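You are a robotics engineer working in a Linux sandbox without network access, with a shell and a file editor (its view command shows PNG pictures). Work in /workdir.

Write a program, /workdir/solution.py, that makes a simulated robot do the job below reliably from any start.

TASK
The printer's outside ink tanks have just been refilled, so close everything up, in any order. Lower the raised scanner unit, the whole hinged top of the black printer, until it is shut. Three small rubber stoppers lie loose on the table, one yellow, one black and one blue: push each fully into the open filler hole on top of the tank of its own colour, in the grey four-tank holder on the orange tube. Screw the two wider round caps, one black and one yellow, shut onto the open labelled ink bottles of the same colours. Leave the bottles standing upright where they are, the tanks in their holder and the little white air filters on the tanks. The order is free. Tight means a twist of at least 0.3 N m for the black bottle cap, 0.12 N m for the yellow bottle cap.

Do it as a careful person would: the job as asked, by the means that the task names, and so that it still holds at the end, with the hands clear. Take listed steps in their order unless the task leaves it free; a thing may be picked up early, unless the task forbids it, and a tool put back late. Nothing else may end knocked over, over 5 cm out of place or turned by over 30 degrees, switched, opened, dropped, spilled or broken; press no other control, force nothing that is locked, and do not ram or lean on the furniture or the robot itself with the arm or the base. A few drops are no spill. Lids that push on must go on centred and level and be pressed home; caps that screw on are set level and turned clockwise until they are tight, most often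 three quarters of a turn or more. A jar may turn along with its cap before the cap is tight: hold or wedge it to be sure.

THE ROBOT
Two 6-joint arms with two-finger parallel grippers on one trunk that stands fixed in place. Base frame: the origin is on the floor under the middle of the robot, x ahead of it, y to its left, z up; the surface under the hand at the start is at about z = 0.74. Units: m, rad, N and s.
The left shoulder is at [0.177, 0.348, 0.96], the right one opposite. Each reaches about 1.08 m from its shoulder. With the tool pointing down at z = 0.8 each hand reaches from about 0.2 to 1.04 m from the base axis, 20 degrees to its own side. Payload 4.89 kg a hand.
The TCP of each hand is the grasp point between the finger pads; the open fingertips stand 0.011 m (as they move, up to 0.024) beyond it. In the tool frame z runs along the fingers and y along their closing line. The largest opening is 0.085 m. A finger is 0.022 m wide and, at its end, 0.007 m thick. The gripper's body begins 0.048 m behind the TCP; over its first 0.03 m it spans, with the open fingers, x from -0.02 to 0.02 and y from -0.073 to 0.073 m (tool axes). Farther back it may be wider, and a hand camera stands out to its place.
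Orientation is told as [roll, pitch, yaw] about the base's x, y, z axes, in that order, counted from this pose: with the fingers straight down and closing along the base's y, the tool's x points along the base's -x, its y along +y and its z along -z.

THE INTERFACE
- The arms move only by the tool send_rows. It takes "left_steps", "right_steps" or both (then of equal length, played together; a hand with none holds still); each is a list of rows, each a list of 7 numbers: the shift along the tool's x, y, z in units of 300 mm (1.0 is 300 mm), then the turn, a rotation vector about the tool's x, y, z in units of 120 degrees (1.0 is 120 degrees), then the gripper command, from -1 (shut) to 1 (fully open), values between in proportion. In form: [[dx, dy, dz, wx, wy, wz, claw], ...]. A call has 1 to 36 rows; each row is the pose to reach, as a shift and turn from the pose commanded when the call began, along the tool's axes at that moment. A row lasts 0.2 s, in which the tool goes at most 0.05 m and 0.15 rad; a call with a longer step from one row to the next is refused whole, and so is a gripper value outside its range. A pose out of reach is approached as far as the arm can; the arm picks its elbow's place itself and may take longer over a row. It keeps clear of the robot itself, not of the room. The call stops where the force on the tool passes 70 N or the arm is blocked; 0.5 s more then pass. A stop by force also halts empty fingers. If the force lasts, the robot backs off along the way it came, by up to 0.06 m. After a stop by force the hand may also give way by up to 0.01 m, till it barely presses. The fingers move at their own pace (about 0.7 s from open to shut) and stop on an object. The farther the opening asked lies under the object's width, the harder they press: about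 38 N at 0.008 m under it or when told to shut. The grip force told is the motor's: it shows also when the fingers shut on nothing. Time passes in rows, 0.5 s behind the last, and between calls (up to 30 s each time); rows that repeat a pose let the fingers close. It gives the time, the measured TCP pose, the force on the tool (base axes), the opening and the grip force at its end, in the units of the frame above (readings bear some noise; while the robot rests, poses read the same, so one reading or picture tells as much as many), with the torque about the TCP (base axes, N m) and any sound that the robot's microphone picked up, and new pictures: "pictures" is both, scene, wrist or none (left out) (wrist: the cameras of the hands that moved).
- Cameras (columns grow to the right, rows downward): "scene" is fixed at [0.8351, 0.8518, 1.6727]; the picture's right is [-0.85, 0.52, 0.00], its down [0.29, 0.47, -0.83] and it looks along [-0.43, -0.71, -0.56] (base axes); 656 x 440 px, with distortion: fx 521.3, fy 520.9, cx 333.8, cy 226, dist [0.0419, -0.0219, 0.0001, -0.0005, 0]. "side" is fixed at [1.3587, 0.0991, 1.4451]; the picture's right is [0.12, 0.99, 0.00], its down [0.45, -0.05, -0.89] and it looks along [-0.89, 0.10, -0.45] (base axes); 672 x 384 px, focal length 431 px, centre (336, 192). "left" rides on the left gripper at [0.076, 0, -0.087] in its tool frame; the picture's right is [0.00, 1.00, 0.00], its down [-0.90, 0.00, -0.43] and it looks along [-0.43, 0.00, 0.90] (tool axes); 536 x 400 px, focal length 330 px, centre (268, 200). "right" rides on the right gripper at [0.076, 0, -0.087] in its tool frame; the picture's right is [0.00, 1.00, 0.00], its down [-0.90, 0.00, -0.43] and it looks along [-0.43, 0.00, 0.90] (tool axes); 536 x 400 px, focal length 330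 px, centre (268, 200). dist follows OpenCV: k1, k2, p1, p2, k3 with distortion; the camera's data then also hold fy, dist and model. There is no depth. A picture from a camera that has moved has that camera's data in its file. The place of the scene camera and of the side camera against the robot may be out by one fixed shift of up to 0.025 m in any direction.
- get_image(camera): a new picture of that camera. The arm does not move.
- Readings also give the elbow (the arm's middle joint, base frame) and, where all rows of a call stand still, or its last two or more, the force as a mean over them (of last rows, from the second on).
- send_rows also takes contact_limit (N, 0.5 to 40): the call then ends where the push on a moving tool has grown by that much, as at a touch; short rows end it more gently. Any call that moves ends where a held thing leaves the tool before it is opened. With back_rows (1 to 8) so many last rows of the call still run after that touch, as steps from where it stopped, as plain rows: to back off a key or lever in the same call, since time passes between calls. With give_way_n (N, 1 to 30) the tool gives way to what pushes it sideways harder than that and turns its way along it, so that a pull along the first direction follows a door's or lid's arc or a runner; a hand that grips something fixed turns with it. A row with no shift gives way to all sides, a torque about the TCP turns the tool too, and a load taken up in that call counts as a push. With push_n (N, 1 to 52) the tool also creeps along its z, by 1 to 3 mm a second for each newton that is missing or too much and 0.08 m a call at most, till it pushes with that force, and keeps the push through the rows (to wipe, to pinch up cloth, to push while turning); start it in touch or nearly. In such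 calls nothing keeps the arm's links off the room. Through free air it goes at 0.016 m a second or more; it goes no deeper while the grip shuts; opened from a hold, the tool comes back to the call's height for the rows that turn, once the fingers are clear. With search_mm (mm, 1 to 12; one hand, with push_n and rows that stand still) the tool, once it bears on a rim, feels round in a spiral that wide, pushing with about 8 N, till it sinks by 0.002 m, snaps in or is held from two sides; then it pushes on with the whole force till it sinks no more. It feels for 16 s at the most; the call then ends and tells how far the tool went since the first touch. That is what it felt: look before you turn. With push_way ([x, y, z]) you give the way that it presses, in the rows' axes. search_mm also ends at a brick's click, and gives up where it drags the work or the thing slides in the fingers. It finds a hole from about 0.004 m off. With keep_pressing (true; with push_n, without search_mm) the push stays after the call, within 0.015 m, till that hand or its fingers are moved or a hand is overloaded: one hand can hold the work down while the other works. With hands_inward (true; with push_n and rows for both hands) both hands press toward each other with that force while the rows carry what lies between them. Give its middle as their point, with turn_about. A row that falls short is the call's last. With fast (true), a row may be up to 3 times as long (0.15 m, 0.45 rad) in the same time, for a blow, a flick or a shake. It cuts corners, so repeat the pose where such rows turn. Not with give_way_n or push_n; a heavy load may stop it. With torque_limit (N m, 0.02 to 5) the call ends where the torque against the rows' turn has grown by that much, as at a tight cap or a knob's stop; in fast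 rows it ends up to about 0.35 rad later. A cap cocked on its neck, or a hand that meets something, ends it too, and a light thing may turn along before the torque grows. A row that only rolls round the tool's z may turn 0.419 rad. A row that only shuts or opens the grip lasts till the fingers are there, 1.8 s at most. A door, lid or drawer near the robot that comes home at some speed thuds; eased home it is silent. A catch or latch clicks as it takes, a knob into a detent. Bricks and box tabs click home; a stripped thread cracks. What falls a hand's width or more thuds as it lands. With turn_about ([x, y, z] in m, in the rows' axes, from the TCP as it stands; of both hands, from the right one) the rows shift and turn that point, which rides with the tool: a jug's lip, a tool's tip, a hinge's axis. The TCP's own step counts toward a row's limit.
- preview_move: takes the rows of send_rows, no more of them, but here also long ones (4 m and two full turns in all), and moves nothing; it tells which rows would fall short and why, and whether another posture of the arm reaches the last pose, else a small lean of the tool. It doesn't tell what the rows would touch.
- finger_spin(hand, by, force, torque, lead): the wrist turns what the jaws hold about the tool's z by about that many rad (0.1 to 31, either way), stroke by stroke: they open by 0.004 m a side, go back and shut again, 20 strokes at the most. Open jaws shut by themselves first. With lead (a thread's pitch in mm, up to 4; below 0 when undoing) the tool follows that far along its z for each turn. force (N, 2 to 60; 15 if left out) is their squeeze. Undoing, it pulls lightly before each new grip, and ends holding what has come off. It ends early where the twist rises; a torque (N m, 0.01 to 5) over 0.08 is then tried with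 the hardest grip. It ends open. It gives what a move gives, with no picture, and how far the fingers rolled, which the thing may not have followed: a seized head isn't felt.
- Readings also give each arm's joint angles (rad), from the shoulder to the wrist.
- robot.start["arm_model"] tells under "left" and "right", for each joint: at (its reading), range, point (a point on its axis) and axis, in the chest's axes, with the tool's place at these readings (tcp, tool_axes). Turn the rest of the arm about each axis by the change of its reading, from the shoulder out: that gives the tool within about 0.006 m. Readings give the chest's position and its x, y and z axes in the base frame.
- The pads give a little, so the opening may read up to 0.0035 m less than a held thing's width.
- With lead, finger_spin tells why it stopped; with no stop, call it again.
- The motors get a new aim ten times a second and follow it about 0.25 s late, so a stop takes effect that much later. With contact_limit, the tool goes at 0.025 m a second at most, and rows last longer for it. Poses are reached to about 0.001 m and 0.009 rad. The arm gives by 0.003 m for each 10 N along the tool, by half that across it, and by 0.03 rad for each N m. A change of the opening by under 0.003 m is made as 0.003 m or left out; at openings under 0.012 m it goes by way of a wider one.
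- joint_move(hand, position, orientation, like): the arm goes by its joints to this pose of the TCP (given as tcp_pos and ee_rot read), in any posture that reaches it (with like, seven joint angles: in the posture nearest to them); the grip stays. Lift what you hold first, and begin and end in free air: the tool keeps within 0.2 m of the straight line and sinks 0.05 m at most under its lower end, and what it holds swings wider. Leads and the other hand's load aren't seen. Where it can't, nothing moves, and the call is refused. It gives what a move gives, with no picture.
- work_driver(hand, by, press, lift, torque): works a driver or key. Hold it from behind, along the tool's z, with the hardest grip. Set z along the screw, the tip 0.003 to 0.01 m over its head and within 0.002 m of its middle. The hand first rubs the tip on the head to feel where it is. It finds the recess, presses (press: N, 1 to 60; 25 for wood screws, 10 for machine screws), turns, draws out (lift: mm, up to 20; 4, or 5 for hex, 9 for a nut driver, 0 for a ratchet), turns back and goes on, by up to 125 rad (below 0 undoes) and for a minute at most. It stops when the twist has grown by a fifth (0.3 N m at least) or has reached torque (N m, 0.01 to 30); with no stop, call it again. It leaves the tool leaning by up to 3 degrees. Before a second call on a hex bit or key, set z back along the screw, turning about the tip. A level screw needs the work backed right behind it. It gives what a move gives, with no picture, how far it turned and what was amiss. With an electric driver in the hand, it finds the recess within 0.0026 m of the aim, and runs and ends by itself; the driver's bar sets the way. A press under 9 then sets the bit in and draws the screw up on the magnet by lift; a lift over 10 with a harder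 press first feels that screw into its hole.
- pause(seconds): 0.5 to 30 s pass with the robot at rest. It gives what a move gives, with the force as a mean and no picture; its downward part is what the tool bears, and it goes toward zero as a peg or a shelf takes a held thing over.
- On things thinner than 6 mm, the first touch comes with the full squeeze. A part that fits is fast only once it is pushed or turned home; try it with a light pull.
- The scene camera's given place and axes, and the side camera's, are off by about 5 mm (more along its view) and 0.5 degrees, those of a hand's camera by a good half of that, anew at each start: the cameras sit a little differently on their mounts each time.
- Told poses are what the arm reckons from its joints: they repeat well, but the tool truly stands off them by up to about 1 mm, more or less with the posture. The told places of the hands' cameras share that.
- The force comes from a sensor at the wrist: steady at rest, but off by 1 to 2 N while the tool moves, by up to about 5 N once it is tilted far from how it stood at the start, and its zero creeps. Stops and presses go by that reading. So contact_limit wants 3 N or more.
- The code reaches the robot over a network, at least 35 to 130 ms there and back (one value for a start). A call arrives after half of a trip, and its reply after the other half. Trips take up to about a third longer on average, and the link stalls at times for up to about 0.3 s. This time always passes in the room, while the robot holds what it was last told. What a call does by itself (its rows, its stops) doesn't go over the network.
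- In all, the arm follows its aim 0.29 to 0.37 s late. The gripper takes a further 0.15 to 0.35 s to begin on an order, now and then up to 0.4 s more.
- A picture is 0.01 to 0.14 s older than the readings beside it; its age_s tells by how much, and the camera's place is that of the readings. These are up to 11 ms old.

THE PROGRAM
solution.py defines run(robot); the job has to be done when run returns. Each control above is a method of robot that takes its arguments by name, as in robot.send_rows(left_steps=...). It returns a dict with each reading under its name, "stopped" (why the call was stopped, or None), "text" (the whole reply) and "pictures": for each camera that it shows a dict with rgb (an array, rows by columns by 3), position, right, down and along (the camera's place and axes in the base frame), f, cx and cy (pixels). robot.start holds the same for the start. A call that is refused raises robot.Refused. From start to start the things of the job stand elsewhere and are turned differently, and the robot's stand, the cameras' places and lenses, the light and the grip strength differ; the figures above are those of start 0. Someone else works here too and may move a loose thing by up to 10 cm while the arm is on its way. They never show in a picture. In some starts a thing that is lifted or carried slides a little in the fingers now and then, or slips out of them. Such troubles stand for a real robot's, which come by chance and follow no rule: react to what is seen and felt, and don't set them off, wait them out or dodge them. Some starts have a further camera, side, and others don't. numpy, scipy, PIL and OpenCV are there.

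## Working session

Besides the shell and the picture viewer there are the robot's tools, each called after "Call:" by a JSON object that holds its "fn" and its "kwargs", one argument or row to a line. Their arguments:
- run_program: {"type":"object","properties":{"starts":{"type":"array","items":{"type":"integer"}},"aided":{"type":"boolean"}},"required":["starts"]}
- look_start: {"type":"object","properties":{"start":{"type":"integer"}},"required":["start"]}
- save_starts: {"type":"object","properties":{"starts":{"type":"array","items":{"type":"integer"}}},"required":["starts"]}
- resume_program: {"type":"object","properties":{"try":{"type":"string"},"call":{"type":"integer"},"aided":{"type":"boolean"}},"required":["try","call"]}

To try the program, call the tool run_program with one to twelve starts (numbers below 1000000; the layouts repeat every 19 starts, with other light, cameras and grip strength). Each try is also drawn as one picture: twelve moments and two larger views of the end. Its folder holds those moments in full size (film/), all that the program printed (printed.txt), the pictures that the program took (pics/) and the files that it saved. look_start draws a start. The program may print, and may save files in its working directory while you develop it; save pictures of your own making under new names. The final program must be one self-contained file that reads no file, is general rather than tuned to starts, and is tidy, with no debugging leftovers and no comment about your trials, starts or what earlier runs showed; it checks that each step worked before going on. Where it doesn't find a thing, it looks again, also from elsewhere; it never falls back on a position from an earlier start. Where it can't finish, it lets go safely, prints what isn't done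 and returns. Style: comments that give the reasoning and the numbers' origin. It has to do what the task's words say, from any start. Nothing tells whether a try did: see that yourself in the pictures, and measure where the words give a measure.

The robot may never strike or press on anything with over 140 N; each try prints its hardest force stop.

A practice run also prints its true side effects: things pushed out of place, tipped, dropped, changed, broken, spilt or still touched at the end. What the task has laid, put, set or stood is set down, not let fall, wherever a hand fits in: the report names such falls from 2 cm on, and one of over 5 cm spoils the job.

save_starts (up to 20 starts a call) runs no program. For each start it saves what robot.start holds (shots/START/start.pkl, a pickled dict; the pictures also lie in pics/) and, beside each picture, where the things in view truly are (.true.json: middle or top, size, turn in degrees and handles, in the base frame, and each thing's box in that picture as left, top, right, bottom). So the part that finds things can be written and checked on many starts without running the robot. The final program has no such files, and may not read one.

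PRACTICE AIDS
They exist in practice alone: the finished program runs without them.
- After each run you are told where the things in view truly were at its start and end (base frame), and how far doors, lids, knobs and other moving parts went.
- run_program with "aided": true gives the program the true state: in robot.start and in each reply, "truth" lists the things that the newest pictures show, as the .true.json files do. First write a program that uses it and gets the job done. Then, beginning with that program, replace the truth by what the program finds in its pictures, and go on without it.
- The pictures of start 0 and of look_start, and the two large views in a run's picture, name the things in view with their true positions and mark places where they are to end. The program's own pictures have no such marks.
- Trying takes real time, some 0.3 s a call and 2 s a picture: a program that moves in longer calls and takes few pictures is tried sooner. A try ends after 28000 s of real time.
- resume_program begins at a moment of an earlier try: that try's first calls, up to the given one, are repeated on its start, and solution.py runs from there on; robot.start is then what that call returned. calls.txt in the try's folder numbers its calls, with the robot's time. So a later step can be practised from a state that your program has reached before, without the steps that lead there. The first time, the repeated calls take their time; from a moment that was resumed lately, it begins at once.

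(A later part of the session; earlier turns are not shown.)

```bash
cd /workdir && cat src/30_desk.py src/40_view.py
```

```text
# A plan for two hands at a bottle: the least gap that it leaves, the holding hand's TCP and tool axes,
# the yaw at which the turning hand begins each stroke, and where that hand waits.
Hold = collections.namedtuple('Hold', 'score gap place tool yaw wait')


class Desk:
    """What has been found on the desk, and moves that keep clear of it."""
    # Each thing as upright cylinders (radius, height), a millimetre or two over its size.
    POSTS = {'bottle': [(0.022, 0.095), (0.014, 0.128)], 'tank': [(0.027, 0.099)],
             'cap': [(0.013, 0.017)], 'stopper': [(0.010, 0.017)]}

    def __init__(self, arms):
        self.arms = arms
        self.places = {}      # name -> (x, y)
        self.rough = set()    # the names that were seen from afar only, which is up to 8 mm off
        self.holder = None    # the middle of the tank holder
        self.holder_turn = 0.0
        self.bare = np.zeros((0, 2))   # spots where there is nothing but table

    def other(self, arm):
        return self.arms[1 - self.arms.index(arm)]

    def posts(self, without=()):
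        """The known things as upright cylinders (x, y, radius, top)."""
        return [(*place, radius + 0.008 * (name in self.rough), TABLE + height)
                for name, place in self.places.items() if name not in without
                for radius, height in self.POSTS[name.split()[1]]]

    def gaps(self, arm, poses, opening, without=(), other=None):
        """For each pose the least gap of arm and gripper to anything, or -1 if it is out of reach.
        `other` stands in for the other arm's present balls."""
        q, room = arm.chain.inverse([pose[0] for pose in poses], [pose[1] for pose in poses])
        middles, radii = arm.chain.balls(q, opening)
        x, z = middles[..., 0], middles[..., 2]
        others, other_radii = other or self.other(arm).balls()
        gaps = [gap_to_posts(middles, radii, self.posts(without)), gap_between(middles, radii, others, other_radii)]
        # The robot keeps clear of itself with margins of its own, and falls short of poses inside them:
        # 2.5 cm round each link (the balls over 4 cm), and 1 cm to the plate that it stands on.
        room[gap_between(middles, radii + 0.025 * (radii > 0.04), others, other_radii + 0.025 * (other_radii > 0.04)) < 0] = -1
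        room[(np.linalg.norm(middles[:, 21:, None] - middles[:, None, :8], axis=3) - radii[21:, None] - radii[:8]).min((1, 2)) < 0.045] = -1
        room[(np.maximum(x - 0.17, z - 0.80) - radii).min(1) < 0.01] = -1
        for posture in arm.refused:
            room[np.abs(q - posture).max(1) < 0.1] = -1
        if self.holder is not None:
            # Monitor, printer and spray bottle stand behind the work, up to 0.46 m high. The hands stay
            # in front of them, above them, or within a camera's swing of the tanks and their tube.
            aside = middles[..., 1] - self.holder[1]
            from_tanks = np.hypot(x - self.holder[0], aside - np.clip(aside, 0, 0.25))
            gaps.append((np.max([self.holder[0] + 0.07 - x, z - TABLE - 0.47, 0.135 - from_tanks], 0) - radii).min(1))
        gaps.append((z - radii)[:, radii > 0.01].min(1) - TABLE)   # only the fingers' ends may go down to the table
        return np.where(room > 0.03, np.min(gaps, 0), -1.0)

    def room_above(self, arm, poses, opening, without):
        """For each pose the least gap on the way straight down to it."""
        return np.min([self.gaps(arm, [(place + rise * UP, tool) for place, tool in poses], opening, without)
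                       for rise in (0, 0.02, 0.045, 0.075, 0.11, 0.15)], 0)

    def in_sight(self, eye, target, without=(), margin=0.009):
        """Whether no bottle or tank stands between a camera and a point, or just beside that line."""
        ray = target + np.outer(np.linspace(0, 1, 40), eye - target)
        return gap_to_posts(ray[None], np.full(40, margin), [post for post in self.posts(without) if post[3] > TABLE + 0.05])[0] > 0

    def travel(self, arm, place, tool, opening=None, without=()):
        """Go to a pose, directly or over the lowest height that clears everything."""
        start, end = (arm.aim_place, arm.aim_tool), (np.asarray(place, float), tool)
        width = max(arm.opening, opening or 0)
        ends = self.gaps(arm, [start, end], width, without)
        if ends[1] < 0:
            raise Trouble(f'the {arm.hand} hand cannot get to {np.round(place, 3)}')
        wanted = min(0.02, ends[1] - 0.001, max(ends[0], 0.0) - 0.001)
        best = (-np.inf, None)
        shift = arm.ROW_SHIFT / 2 if arm.load else arm.ROW_SHIFT   # so that a part that slips is not thrown
        # A load hangs up to 1 cm past the fingertips, so from or to a tight corner it goes over everything.
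        low = () if arm.load and wanted < 0.02 else (None, 0.1, 0.14)
        for height in (*low, CARRY - TABLE, 0.24, 0.32, 0.42, 0.52):
            if height is None:
                poses = arm.sweep(start, end, shift)
            else:
                rise, drop = [(at(p, max(p[2], TABLE + height)), t) for p, t in (start, end)]
                poses = arm.line(*rise) + arm.sweep(rise, drop, shift) + arm.line(*end, start=drop)
            halves = [((a[0] + b[0]) / 2, b[1]) for a, b in zip(poses, poses[1:])]
            gap = self.gaps(arm, poses + halves, width, without).min()
            if gap > best[0]:
                best = (gap, poses)
            if gap >= wanted:
                break
        if best[0] < min(wanted, 0.004):
            raise Trouble(f'the {arm.hand} hand has no free way to {np.round(place, 3)}')
        # The last pose is held for a row, so that a picture taken next finds the arm at rest.
        stopped = arm.follow(best[1] + best[1][-1:], opening)
        if stopped or np.linalg.norm(arm.place - end[0]) > 0.015:
            if 'held thing' not in (stopped or ''):
                arm.refused.append(arm.chain.inverse(*end)[0][0])
            raise Trouble(f'the {arm.hand} hand did not get to {np.round(place, 3)}: {stopped}')

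    def park(self, arm):
        """Take an arm high up to its own side, clear of all the work."""
        if np.linalg.norm(arm.place - arm.home) > 0.02:
            self.travel(arm, arm.home, tool_axes(0), WIDE)

    def free_spots(self):
        """Bare spots, best first: a gripper's half width from the tall things, between the two arms, and
        halfway from the table's edge to the holder. Beside that are the tube's loop and white things that pass for table."""
        spots = self.bare[self.bare[:, 0] < self.holder[0] - 0.09]
        room = np.full(len(spots), 0.1)
        for x, y, radius, top in self.posts():
            room = np.minimum(room, (np.linalg.norm(spots - (x, y), axis=1) - radius) * (1 if top > TABLE + 0.05 else 2.5))
        return spots[np.argsort(np.hypot(0.25 * (spots[:, 0] - self.holder[0] + 0.15), 0.1 * spots[:, 1]) - room)]

    def choose_hold(self, holder, name):
        """How this hand best holds a bottle from the side while the other turns its cap from above."""
        screwer, place = self.other(holder), self.places[name]
        over = at(place, TABLE + CAP_GRIP + CAP_RISE)
        options = [(yaw, lean) for yaw in np.radians(np.arange(-110, 111, 10)) for lean in (1.02, 1.10)]
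        tools = [tool_axes(*option) for option in options]
        # The TCP stays 6 mm short of the bottle's axis, which leaves the palm more room at the shoulder.
        poses = [(at(place, TABLE + BOTTLE_GRIP) - 0.006 * tool[:, 2], tool) for tool in tools]
        # While the holding hand comes in, the other waits at home or, if its shoulder is in the way
        # there, high over the bottle.
        parked = holder.balls_at([(holder.home, tool_axes(0))], WIDE)
        waits, ways = [screwer.home, at(place, TABLE + 0.5)], []
        for wait in waits:
            waiting = screwer.balls_at([(wait, tool_axes(0))], WIDE)
            ways.append(np.min([self.gaps(holder, [(p - back * heading(yaw) + rise * UP, t) for (p, t), (yaw, _) in zip(poses, options)],
                                          BOTTLE_OPEN, [name], other=waiting)
                                for back, rise in ((0.025, 0.006), (0.05, 0.012), (0.05, 0.06), (0.05, 0.12))], 0))
            if self.gaps(screwer, [(wait, tool_axes(0))], WIDE, other=parked)[0] < 0.01:
                ways[-1][:] = -1
        way = np.max(ways, 0)
        # The desk is known to be bare only on the robot's side of the bottle, so the arm is to stay there.
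        middles, radii = holder.chain.balls(holder.chain.inverse([p for p, _ in poses], tools)[0], 0)
        beyond = np.where((radii > 0.04) & (middles[..., 2] < TABLE + 0.35), middles[..., 0] + radii, 0).max(1) - place[0]
        holds = []
        for middle in np.radians([0, -30, 30, -60, 60]):
            strokes = [(over, tool_axes(middle + k * STROKE / 2)) for k in np.linspace(-1, 1, 7)]
            looks = [(at(place, TABLE + 0.24), tool) for _, tool in strokes]
            own = self.gaps(screwer, strokes + looks, CAP_OPEN, [name], other=parked).min()
            gaps = np.minimum(np.minimum(way, own), self.gaps(holder, poses, 0.05, [name], other=screwer.balls_at(strokes, CAP_OPEN)))
            scores = gaps + 0.05 * np.minimum(way, 0.04) - 0.08 * np.maximum(beyond + 0.02, 0) - 0.001 * abs(middle)
            i = np.argmax(scores)
            holds.append(Hold(scores[i], gaps[i], *poses[i], middle + STROKE / 2, waits[int(ways[1][i] > ways[0][i] + 0.001)]))
        return max(holds, key=lambda hold: hold.score)


# ---- Seeing

class View:
    """A hand camera's picture, with the pose of the tool that it rode on."""

    def __init__(self, picture, place, tool, opening, mount):
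        self.f, self.centre = picture['f'], np.array([picture['cx'], picture['cy']])
        self.tool = tool
        self.told = np.array(picture['position']), np.array([picture[k] for k in ('right', 'down', 'along')]).T
        self.remount(mount)
        # The table is the pale grey that fills most of the picture: it sets the white balance.
        rgb = np.asarray(picture['rgb'], np.float32) + 1
        light = rgb.mean(2)
        pale = (np.ptp(rgb, axis=2) < 0.35 * light) & (light >= np.percentile(light, 50))
        grey = np.median(rgb[pale], 0) if pale.sum() > 500 else np.full(3, light.mean())
        self.rgb = (rgb / grey).astype(np.float32)
        self.tints = {}
        # 1 where the picture shows the room, 0 where the hand's own fingers may be.
        self.clear = np.ones(rgb.shape[:2], np.float32)
        for *middle, radius in gripper_balls(opening):
            if middle[2] > -0.06:
                point = place + tool @ middle
                u, v = self.project(point)
                cv2.circle(self.clear, (int(u), int(v)), int((radius + 0.005) / self.pixel_size(point)), 0, -1)

    def remount(self, mount):
        """Apply the camera's mounting error: a shift and a small turn, both in the tool frame."""
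        self.position = self.told[0] + self.tool @ mount[:3]
        self.axes = turn(self.tool @ mount[3:]) @ self.told[1]

    def project(self, points):
        """The pixels at which these points appear."""
        local = (np.asarray(points) - self.position) @ self.axes
        return self.centre + self.f * local[..., :2] / np.maximum(local[..., 2:], 1e-3)

    def on_level(self, pixels, z):
        """Where the rays through these pixels meet the level plane at height z."""
        pixels = np.asarray(pixels, float)
        rays = np.concatenate([(pixels - self.centre) / self.f, np.ones_like(pixels[..., :1])], -1) @ self.axes.T
        return self.position + rays * ((z - self.position[2]) / rays[..., 2:])

    def pixel_size(self, point):
        """How wide a pixel is at this point's distance."""
        return float((point - self.position) @ self.axes[:, 2]) / self.f

    def sample(self, image, points):
        """The image's values at a grid of points in the room."""
        pixels = self.project(points).astype(np.float32)
        return cv2.remap(image, pixels[..., 0], pixels[..., 1], cv2.INTER_LINEAR)

    def tint(self, colour):
        """How strongly each pixel has this colour: about 0 on the table, 0.5 to 1 on a thing."""
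        if colour not in self.tints:
            light = cv2.GaussianBlur(self.rgb.mean(2), (0, 0), 1.5)
            # Closing wipes out everything narrower than a bottle and leaves the table's own shading.
            width = int(np.clip(0.055 * self.f / max(self.position[2] - TABLE - 0.06, 0.1), 31, 121)) | 1
            ground = cv2.blur(cv2.morphologyEx(light, cv2.MORPH_CLOSE, np.ones((width, width))), (9, 9))
            r, g, b = np.moveaxis(self.rgb / np.maximum(ground, 0.25)[..., None], 2, 0)
            total = 0.5 + (r + g + b) / 6
            most, least = np.maximum(np.maximum(r, g), b), np.minimum(np.minimum(r, g), b)
            self.tints = {'cyan': (b - r) / total,
                          'magenta': (r - g - np.maximum(g - b, 0)) / total,
                          'yellow': (np.minimum(r, g) - b - 0.5 * np.maximum(r - g, 0)) / total,
                          'black': 1 - most - 0.5 * (most - least),
                          'any': 1 - least,
                          'pale': ((light > 0.33) & (most - least < 0.35 * most)).astype(np.float32)}
        return self.tints[colour]


def level_grid(middle, half, step, z):
    """Points on a level plane round a middle; rows run along x, columns along y."""
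    xs, ys = (m + np.arange(-round(h / step), round(h / step) + 1) * step for m, h in zip(middle, np.broadcast_to(half, 2)))
    return np.dstack([*np.meshgrid(xs, ys, indexing='ij'), np.full((len(xs), len(ys)), z)])
```

```bash
cd /workdir && cat src/50_find.py
```

```text
def circle(radius, z, count=24):
    """Points on a level circle round the z axis."""
    angles = np.arange(count) * 2 * np.pi / count
    return np.c_[radius * np.cos(angles), radius * np.sin(angles), np.full(count, z)]


# The loose things as convex parts, each a set of corners; the origin is under their middle, and a
# stopper's tab stands on its +x side.
SHAPES = {
    'stopper': [np.r_[circle(0.0069, 0), circle(0.0069, 0.0053)], np.r_[circle(0.0088, 0.0053), circle(0.0088, 0.0087)],
                np.array([(TAB_OFFSET + x, y, z) for x in (-0.0017, 0.0017) for y in (-0.004, 0.004) for z in (0.0087, 0.0165)])],
    'cap': [np.r_[circle(0.012, 0), circle(0.012, 0.016)]],
}
COMPASS = circle(1, 0, 32)[:, :2]   # the directions in which an outline's reach is taken


def resting(kind, tilt=0.0, roll=0.0):
    """A thing's shape on the table, turned about its own axis by roll and then tipped toward -x by tilt,
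    with its middle over the origin."""
    parts = [(part - 0.0075 * UP) @ (turn([0, -tilt, 0]) @ turn(roll * UP)).T for part in SHAPES[kind]]
    return [part - min(other[:, 2].min() for other in parts) * UP for part in parts]


def blobs(view, colour):
    """The small things of this colour that lie free on the table: (place, outline in pixels)."""
    tint = cv2.GaussianBlur(view.tint(colour), (0, 0), 0.7)
    images = (tint, cv2.GaussianBlur(view.tint('any'), (0, 0), 0.7), view.clear, view.rgb.mean(2))
    found = []
    # Shadows tint the table too, so several thresholds are tried.
    for level in ((0.35, 0.5, 0.62, 0.72) if colour == 'black' else (0.17, 0.3, 0.45)):
        for contour in cv2.findContours((tint > level).astype(np.uint8), cv2.RETR_LIST, cv2.CHAIN_APPROX_NONE)[0]:
            if len(contour) < 12 or cv2.contourArea(contour, oriented=True) > 0:   # a speck or a hole
                continue
            points = contour[:, 0].astype(float)
            middle = view.on_level(points.mean(0), HALF_UP)
            if view.pixel_size(middle) <= 0:
                continue
            widths = np.ptp(view.on_level(points, HALF_UP)[:, :2] @ COMPASS.T, axis=0)
            if not (0.008 < widths.min() < 0.03 and widths.max() < 0.045):
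                continue
            # Each point is then moved to where the thing gives way to the table fastest, which a soft
            # shadow does not shift.
            points = ndimage.gaussian_filter1d(points, 1.5, axis=0, mode='wrap')
            along = np.roll(points, -1, 0) - np.roll(points, 1, 0)
            normals = along[:, ::-1] * [-1, 1] / (np.linalg.norm(along, axis=1, keepdims=True) + 1e-9)
            steps = np.arange(-4, 5.1, 0.25)
            across = (points[:, None] + normals[:, None] * steps[:, None]).astype(np.float32)
            hue, solid, seen, bright = (cv2.remap(image, across[..., 0], across[..., 1], cv2.INTER_CUBIC) for image in images)
            fall = np.maximum(solid[:, :-6] - solid[:, 6:], 1e-3)
            points += normals * ((fall ** 4 * steps[3:-3]).sum(1) / (fall ** 4).sum(1))[:, None]
            sharpness = np.sqrt(fall.max(1)).mean() ** 2
            on_table = (hue[:, -1] < 0.5 * np.median(hue[:, 4])) & (bright[:, -1] > 0.3) & (seen[:, -1] > 0.5)
            if on_table.mean() > 0.75 and sharpness > 0.12:
                found.append((sharpness, view.on_level((points.min(0) + points.max(0)) / 2, HALF_UP)[:2], points))
    kept = []
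    for _, place, points in sorted(found, key=lambda blob: -blob[0]):
        if all(np.linalg.norm(place - other) > 0.012 for other, _ in kept):
            kept.append((place, points))
    return kept


def outline_near(view, colour, place, within):
    """The outline of the thing of this colour that lies nearest to a place, or None."""
    near = [(np.linalg.norm(seen - place), outline) for seen, outline in blobs(view, colour)]
    distance, outline = min(near, key=lambda pair: pair[0], default=(np.inf, None))
    return outline if distance < within else None


def outline_misses(view, outline, shape, place, rotation):
    """How far (m) each point of an outline lies outside the silhouette of a shape in this pose."""
    reach = outline @ COMPASS.T
    misses = [(reach - (view.project(place + part @ rotation.T) @ COMPASS.T).max(0)).max(1) for part in shape]
    return np.min(misses, 0) * view.pixel_size(place)


def end_evenness(views, middle, axis):
    """A cap's end at its darkest against its brightest, in the view that shows it most even.
    An open end has a dark part inside a bright rim in every view; the flat top is evenly lit in at least one."""
    across = np.linalg.svd(axis[None])[2][1:]
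    face, rim = (middle + 0.008 * axis + np.concatenate([circle(radius, 0)[:, :2] for radius in radii]) @ across
                 for radii in ((0.002, 0.005, 0.007, 0.0085), (0.0106,)))
    best = 0.0
    for view in views:
        if (view.position - middle) @ axis > 0.15 * np.linalg.norm(view.position - middle):   # not seen edge-on
            light = cv2.GaussianBlur(view.rgb.max(2), (0, 0), 0.6)
            dark, bright = np.percentile(view.sample(light, face[None]), (15, 85))
            best = max(best, dark / max(bright, np.median(view.sample(light, rim[None])), 1e-3))
    return best


def loose_things(views, colour, desk):
    """The stoppers and caps of a colour in these views, the best seen first: (sightings, kind, place).
    A blob in line with a bottle or tank is taken for a part of that."""
    sightings = [(place, np.ptp(view.on_level(outline, HALF_UP)[:, :2] @ COMPASS.T, axis=0).min())
                 for view in views for place, outline in blobs(view, colour)
                 if desk.in_sight(view.position, at(place, HALF_UP), margin=0)]
    things = []
    while sightings:
        # Two cameras can disagree by 14 mm; the stoppers are 18 mm wide and the caps 24.
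        group = [s for s in sightings if np.linalg.norm(s[0] - sightings[0][0]) < 0.014]
        sightings = [s for s in sightings if np.linalg.norm(s[0] - sightings[0][0]) >= 0.014]
        width = np.median([s[1] for s in group])
        if 0.0125 < width < 0.028:
            things.append((len(group), 'stopper' if width < 0.02 else 'cap', np.mean([s[0] for s in group], 0)))
    return sorted(things, key=lambda thing: -thing[0])


def ring_means(view, colour, grid, outer, inner=-1):
    """For each grid point the mean tint between two radii round it; nan where the view hides most of that."""
    step = grid[1, 0, 0] - grid[0, 0, 0]
    span = np.arange(-int(outer / step), int(outer / step) + 1) * step
    radii = np.hypot(*np.meshgrid(span, span))
    kernel = ((radii <= outer) & (radii > inner)).astype(np.float32)
    seen = view.sample(view.clear, grid)
    total, share = (cv2.filter2D(image, -1, kernel / kernel.sum())
                    for image in (seen * view.sample(np.clip(view.tint(colour), 0, 1), grid), seen))
    return np.where(share > 0.7, total / np.maximum(share, 0.1), np.nan)


def over_views(maps):
    """The mean of maps that have gaps, with half a vote for 0, so that one view alone counts for less."""
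    return np.nansum(maps, 0) / (np.isfinite(maps).sum(0) + 0.5)


def edge_votes(view, grid, radius, squareness=2.0, angle=0.0):
    """For each grid point, how well the picture's edges run along a level outline round it (1 at best).
    Only their direction counts, since the clear plastic makes them faint and their contrast changes sides.
    The outline is a circle or, with a squareness over 2, a rounded square."""
    step, size = grid[1, 0, 0] - grid[0, 0, 0], len(grid)
    pad = int(1.3 * radius / step) + 8
    wide = level_grid(grid[..., :2].mean((0, 1)), (size // 2 + pad) * step, step, grid[0, 0, 2])
    image = cv2.GaussianBlur(np.sqrt(view.sample(view.rgb, wide)), (0, 0), 0.0005 / step)
    slope = (np.gradient(image, axis=0) + 1j * np.gradient(image, axis=1)) * 0.001 / step
    # Squaring doubles the angle, so opposite slopes agree; 0.03 per mm is about the pictures' grain.
    field = (slope ** 2).sum(2) / ((np.abs(slope) ** 2).sum(2) + 0.03 ** 2) * view.sample(view.clear, wide)
    ways = circle(1, 0, 72)[:, :2]
    rim = ways * radius / (np.abs(ways) ** squareness).sum(1, keepdims=True) ** (1 / squareness)
    rim, normals = (p @ [1, 1j] * np.exp(1j * angle) for p in (rim, np.sign(rim) * np.abs(rim) ** (squareness - 1)))
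    votes = np.zeros((size, size))
    for point, normal in zip(rim / step, normals / np.abs(normals)):
        i, j = pad + round(point.real), pad + round(point.imag)
        votes += (field[i:i + size, j:j + size] / normal ** 2).real
    return votes / len(rim)


def best_of(grid, votes):
    """The highest vote, and its place as the middle of the top of its peak."""
    peak = np.unravel_index(votes.argmax(), votes.shape)
    weights = np.maximum(votes - 0.9 * votes[peak], 0) * (np.linalg.norm(grid - grid[peak], axis=2) < 0.002) + 1e-12
    return votes[peak], np.tensordot(weights, grid[..., :2], 2) / weights.sum()


def tank_corner(colour, angle):
    """The way from the holder's middle to a tank's, when the holder is turned by this angle."""
    return turn(angle * UP)[:2, :2] @ TANK_CORNERS[colour] * TANK_SPACING / 2


def find_holder(views):
    """Where all four inks stand in their square: (score, the holder's middle, its turn)."""
    grid = level_grid((0.55, 0), (0.35, 0.7), 0.002, TABLE + TANK_INK)
    maps = {colour: over_views([ring_means(view, colour, grid, 0.012) for view in views]) for colour in TANK_CORNERS}
    best = (0, None, 0)
    for angle in np.radians(np.arange(-180, 180, 6)):
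        product = 1
        for colour, inks in maps.items():
            shift = tank_corner(colour, angle) / 0.002
            product = product * cv2.warpAffine(inks, np.c_[np.eye(2), -shift[::-1]], grid.shape[1::-1])
        i = np.unravel_index(product.argmax(), product.shape)
        if product[i] > best[0]:
            best = (product[i], grid[i][:2], angle)
    return best[0] ** 0.25, best[1], best[2]


def find_hole(views, colour, near, angle, within):
    """A tank's filler hole from close views: (score, place). Three outlines vote: the hole's rim,
    the filter's disc, which stands toward the holder's middle, and the tank's shoulder."""
    inward = -tank_corner(colour, angle) * 0.0106 / (TANK_SPACING / 2)
    # weight, shift, height, radius, squareness
    outlines = ((0.4, 0, 0.080, 0.0076, 2.6), (0.35, inward, 0.088, 0.0058, 2.0), (0.25, 0, 0.070, 0.0196, 2.6))
    votes = sum(weight * edge_votes(view, level_grid(near + shift, within, 0.0003, TABLE + height), radius, squareness, angle)
                for view in views for weight, shift, height, radius, squareness in outlines)
    return best_of(level_grid(near, within, 0.0003, 0), votes / len(views))


def find_neck(views, near, within, step=0.0003, capped=False):
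    """A bottle's axis by the coloured ring at the foot of its clear neck, and by its cap's top if that
    is on: (score, place)."""
    # weight, height, radius
    outlines = ((0.4, 0.1065, 0.0118), (0.6, 0.128, 0.012)) if capped else ((0.7, 0.1065, 0.0118), (0.3, 0.1065, 0.009))
    votes = sum(weight * edge_votes(view, level_grid(near, within, step, TABLE + height), radius)
                for view in views for weight, height, radius in outlines)
    return best_of(level_grid(near, within, step, 0), votes / len(views))


def bottle_places(views, colour):
    """Likely places of a bottle, best first: a round ink surface with a neck over it and pale table all around."""
    grid = level_grid((0.5, 0), (0.35, 0.7), 0.002, TABLE + BOTTLE_INK)
    ink = over_views([ring_means(view, colour, grid, 0.017) for view in views])
    around = over_views([ring_means(view, 'pale', grid, 0.055, 0.03) for view in views])
    score = ink * np.clip(around / 0.55, 0, 1) ** 2
    found = []
    for i, j in np.argwhere((score == ndimage.maximum_filter(score, 21)) & (score > 0.3)):
        place = grid[i, j, :2]
        # Each view looks for the neck by itself, since they differ by more than the ring is thick.
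        necks = [max(find_neck([view], place, 0.012, 0.001, capped)[0] for capped in (False, True)) for view in views
                 if view.sample(view.clear, level_grid(place, 0.012, 0.004, TABLE + 0.1065)).min() > 0.5]
        if necks and np.mean(necks) > 0.3:
            found.append((score[i, j] * np.mean(necks), place))
    return [place for _, place in sorted(found, key=lambda pair: -pair[0])]


def bare_spots(views):
    """Places in front of the robot with nothing but pale table for 3 cm around. All views must agree,
    since the tube hangs in the air and covers other places in each."""
    grid = level_grid((0.42, 0), (0.16, 0.3), 0.002, TABLE)
    pale = np.fmin.reduce([ring_means(view, 'pale', grid, 0.03) for view in views])
    return grid[::5, ::5, :2][pale[::5, ::5] > 0.97]


def white_words(view):
    """Pixel middles and widths of the small white patches that lie level on a dark ground."""
    light = cv2.morphologyEx(view.rgb.min(2), cv2.MORPH_CLOSE, np.ones((1, 5)))   # joins the letters
    light = cv2.morphologyEx(light, cv2.MORPH_OPEN, np.ones((3, 9)))              # drops glints on edges
    ground = cv2.morphologyEx(light, cv2.MORPH_OPEN, np.ones((13, 13)))
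    peak = cv2.dilate(light, np.ones((9, 21)))
    mask = (light > (ground + peak) / 2) & (peak > 2 * ground + 0.2 * np.percentile(light, 99))
    _, _, boxes, middles = cv2.connectedComponentsWithStats(mask.astype(np.uint8))
    return [(middle, width) for (_, _, width, height, _), middle in zip(boxes[1:], middles[1:]) if 2.5 * height < width < 60]


def find_name_plate(views):
    """Where two views agree on the maker's name on the raised scanner unit's front, or None."""
    found = []
    for a, b in itertools.combinations(views, 2):
        for (pixel_a, width_a), (pixel_b, width_b) in itertools.product(white_words(a), white_words(b)):
            rays = [view.on_level(pixel, 0.0) - view.position for view, pixel in ((a, pixel_a), (b, pixel_b))]
            reach = np.linalg.lstsq(np.c_[rays[0], -rays[1]], b.position - a.position, rcond=None)[0]
            on_a, on_b = a.position + reach[0] * rays[0], b.position + reach[1] * rays[1]
            widths = np.array([width_a * a.pixel_size(on_a), width_b * b.pixel_size(on_b)])
            error = max(np.linalg.norm(on_a - on_b), np.abs(widths - NAME_WIDTH).max())
            if error < 0.007 and 0.22 < on_a[2] - TABLE < 0.42:
                found.append((error, (on_a + on_b) / 2))
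    return min(found, key=lambda pair: pair[0], default=(0, None))[1]


# A shape fitted to outlines: the sum that was made least, the typical miss of an outline (m), the shape,
# its place and turn on the table, the camera's mounting error, and the slopes of the sum's terms.
Fit = collections.namedtuple('Fit', 'cost miss shape place angle mount slopes')


class Camera:
    """A hand's camera. It sits a few millimetres off its told place, which is too much for these small
    parts, so it learns how it sits from each loose thing that it sees from several sides."""

    def __init__(self, arm):
        self.arm = arm
        self.mount = np.zeros(6)
        self.certainty = np.diag([1 / 0.003] * 3 + [1 / 0.006] * 3)   # from the errors that the interface names
        self.trained = False

    def look(self):
        """A new view from where the hand is."""
        arm = self.arm
        return View(arm.robot.get_image(camera=arm.hand)['pictures'][arm.hand], arm.place, arm.tool, arm.opening, self.mount)

    def fit(self, sightings, shape, place, angle=None):
        """Fit a shape on the table to its outlines. Without a given angle, that and the mount are fitted too."""
        def outlines(x):
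            point = at(x[6:8], TABLE)
            for view, outline in sightings:
                view.remount(x[:6])
                # The last unknown is how many pixels the blur adds to an outline.
                yield outline_misses(view, outline, shape, point, turn(x[8] * UP)) - x[9] * view.pixel_size(point)

        def misses(x):
            # Each outline, whatever its length, tells the place to about 0.4 mm. Where a hard shadow has
            # joined it, it is far off, so large misses count with their logarithm only (Cauchy's loss).
            return np.concatenate([np.sign(part) * np.sqrt(np.log1p((part / 0.0004) ** 2) * 2 / len(part)) for part in outlines(x)]
                                  + [self.certainty @ (x[:6] - self.mount), [x[9] / 0.5, x[8] / 100]])

        def descend(begin):
            # A tab hidden inside the outline gives the angle no slope, so all angles are tried in between.
            x, angles = np.r_[self.mount, place, begin, 0], np.radians(np.arange(-180, 180, 10))
            for round_ in range(3):
                if round_:
                    x[8] = angles[np.argmin([(misses(np.r_[x[:8], a, x[9]]) ** 2).sum() for a in angles])]
                result = least_squares(misses, x, x_scale=[1e-3] * 8 + [0.1, 0.1], max_nfev=12)
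                x = result.x
            return result

        if angle is not None:
            result = least_squares(lambda p: misses(np.r_[self.mount, p, angle, 0]), place, x_scale=1e-3)
            x = np.r_[self.mount, result.x, angle, 0]
        else:
            result = min(map(descend, np.radians([-135, -45, 45, 135])), key=lambda result: result.cost)
            x = result.x
        miss = np.median([np.percentile(np.abs(part), 60) for part in outlines(x)])
        return Fit(result.cost, miss, shape, x[6:8], x[8], x[:6], result.jac)

    def learn(self, fit):
        """Keep a fit's mounting error, and how sure it is, as the start for the next fit."""
        spread = np.linalg.inv(fit.slopes.T @ fit.slopes)[:6, :6]
        self.mount, self.certainty = fit.mount, np.linalg.cholesky(np.linalg.inv(spread)).T
        self.trained = True
```

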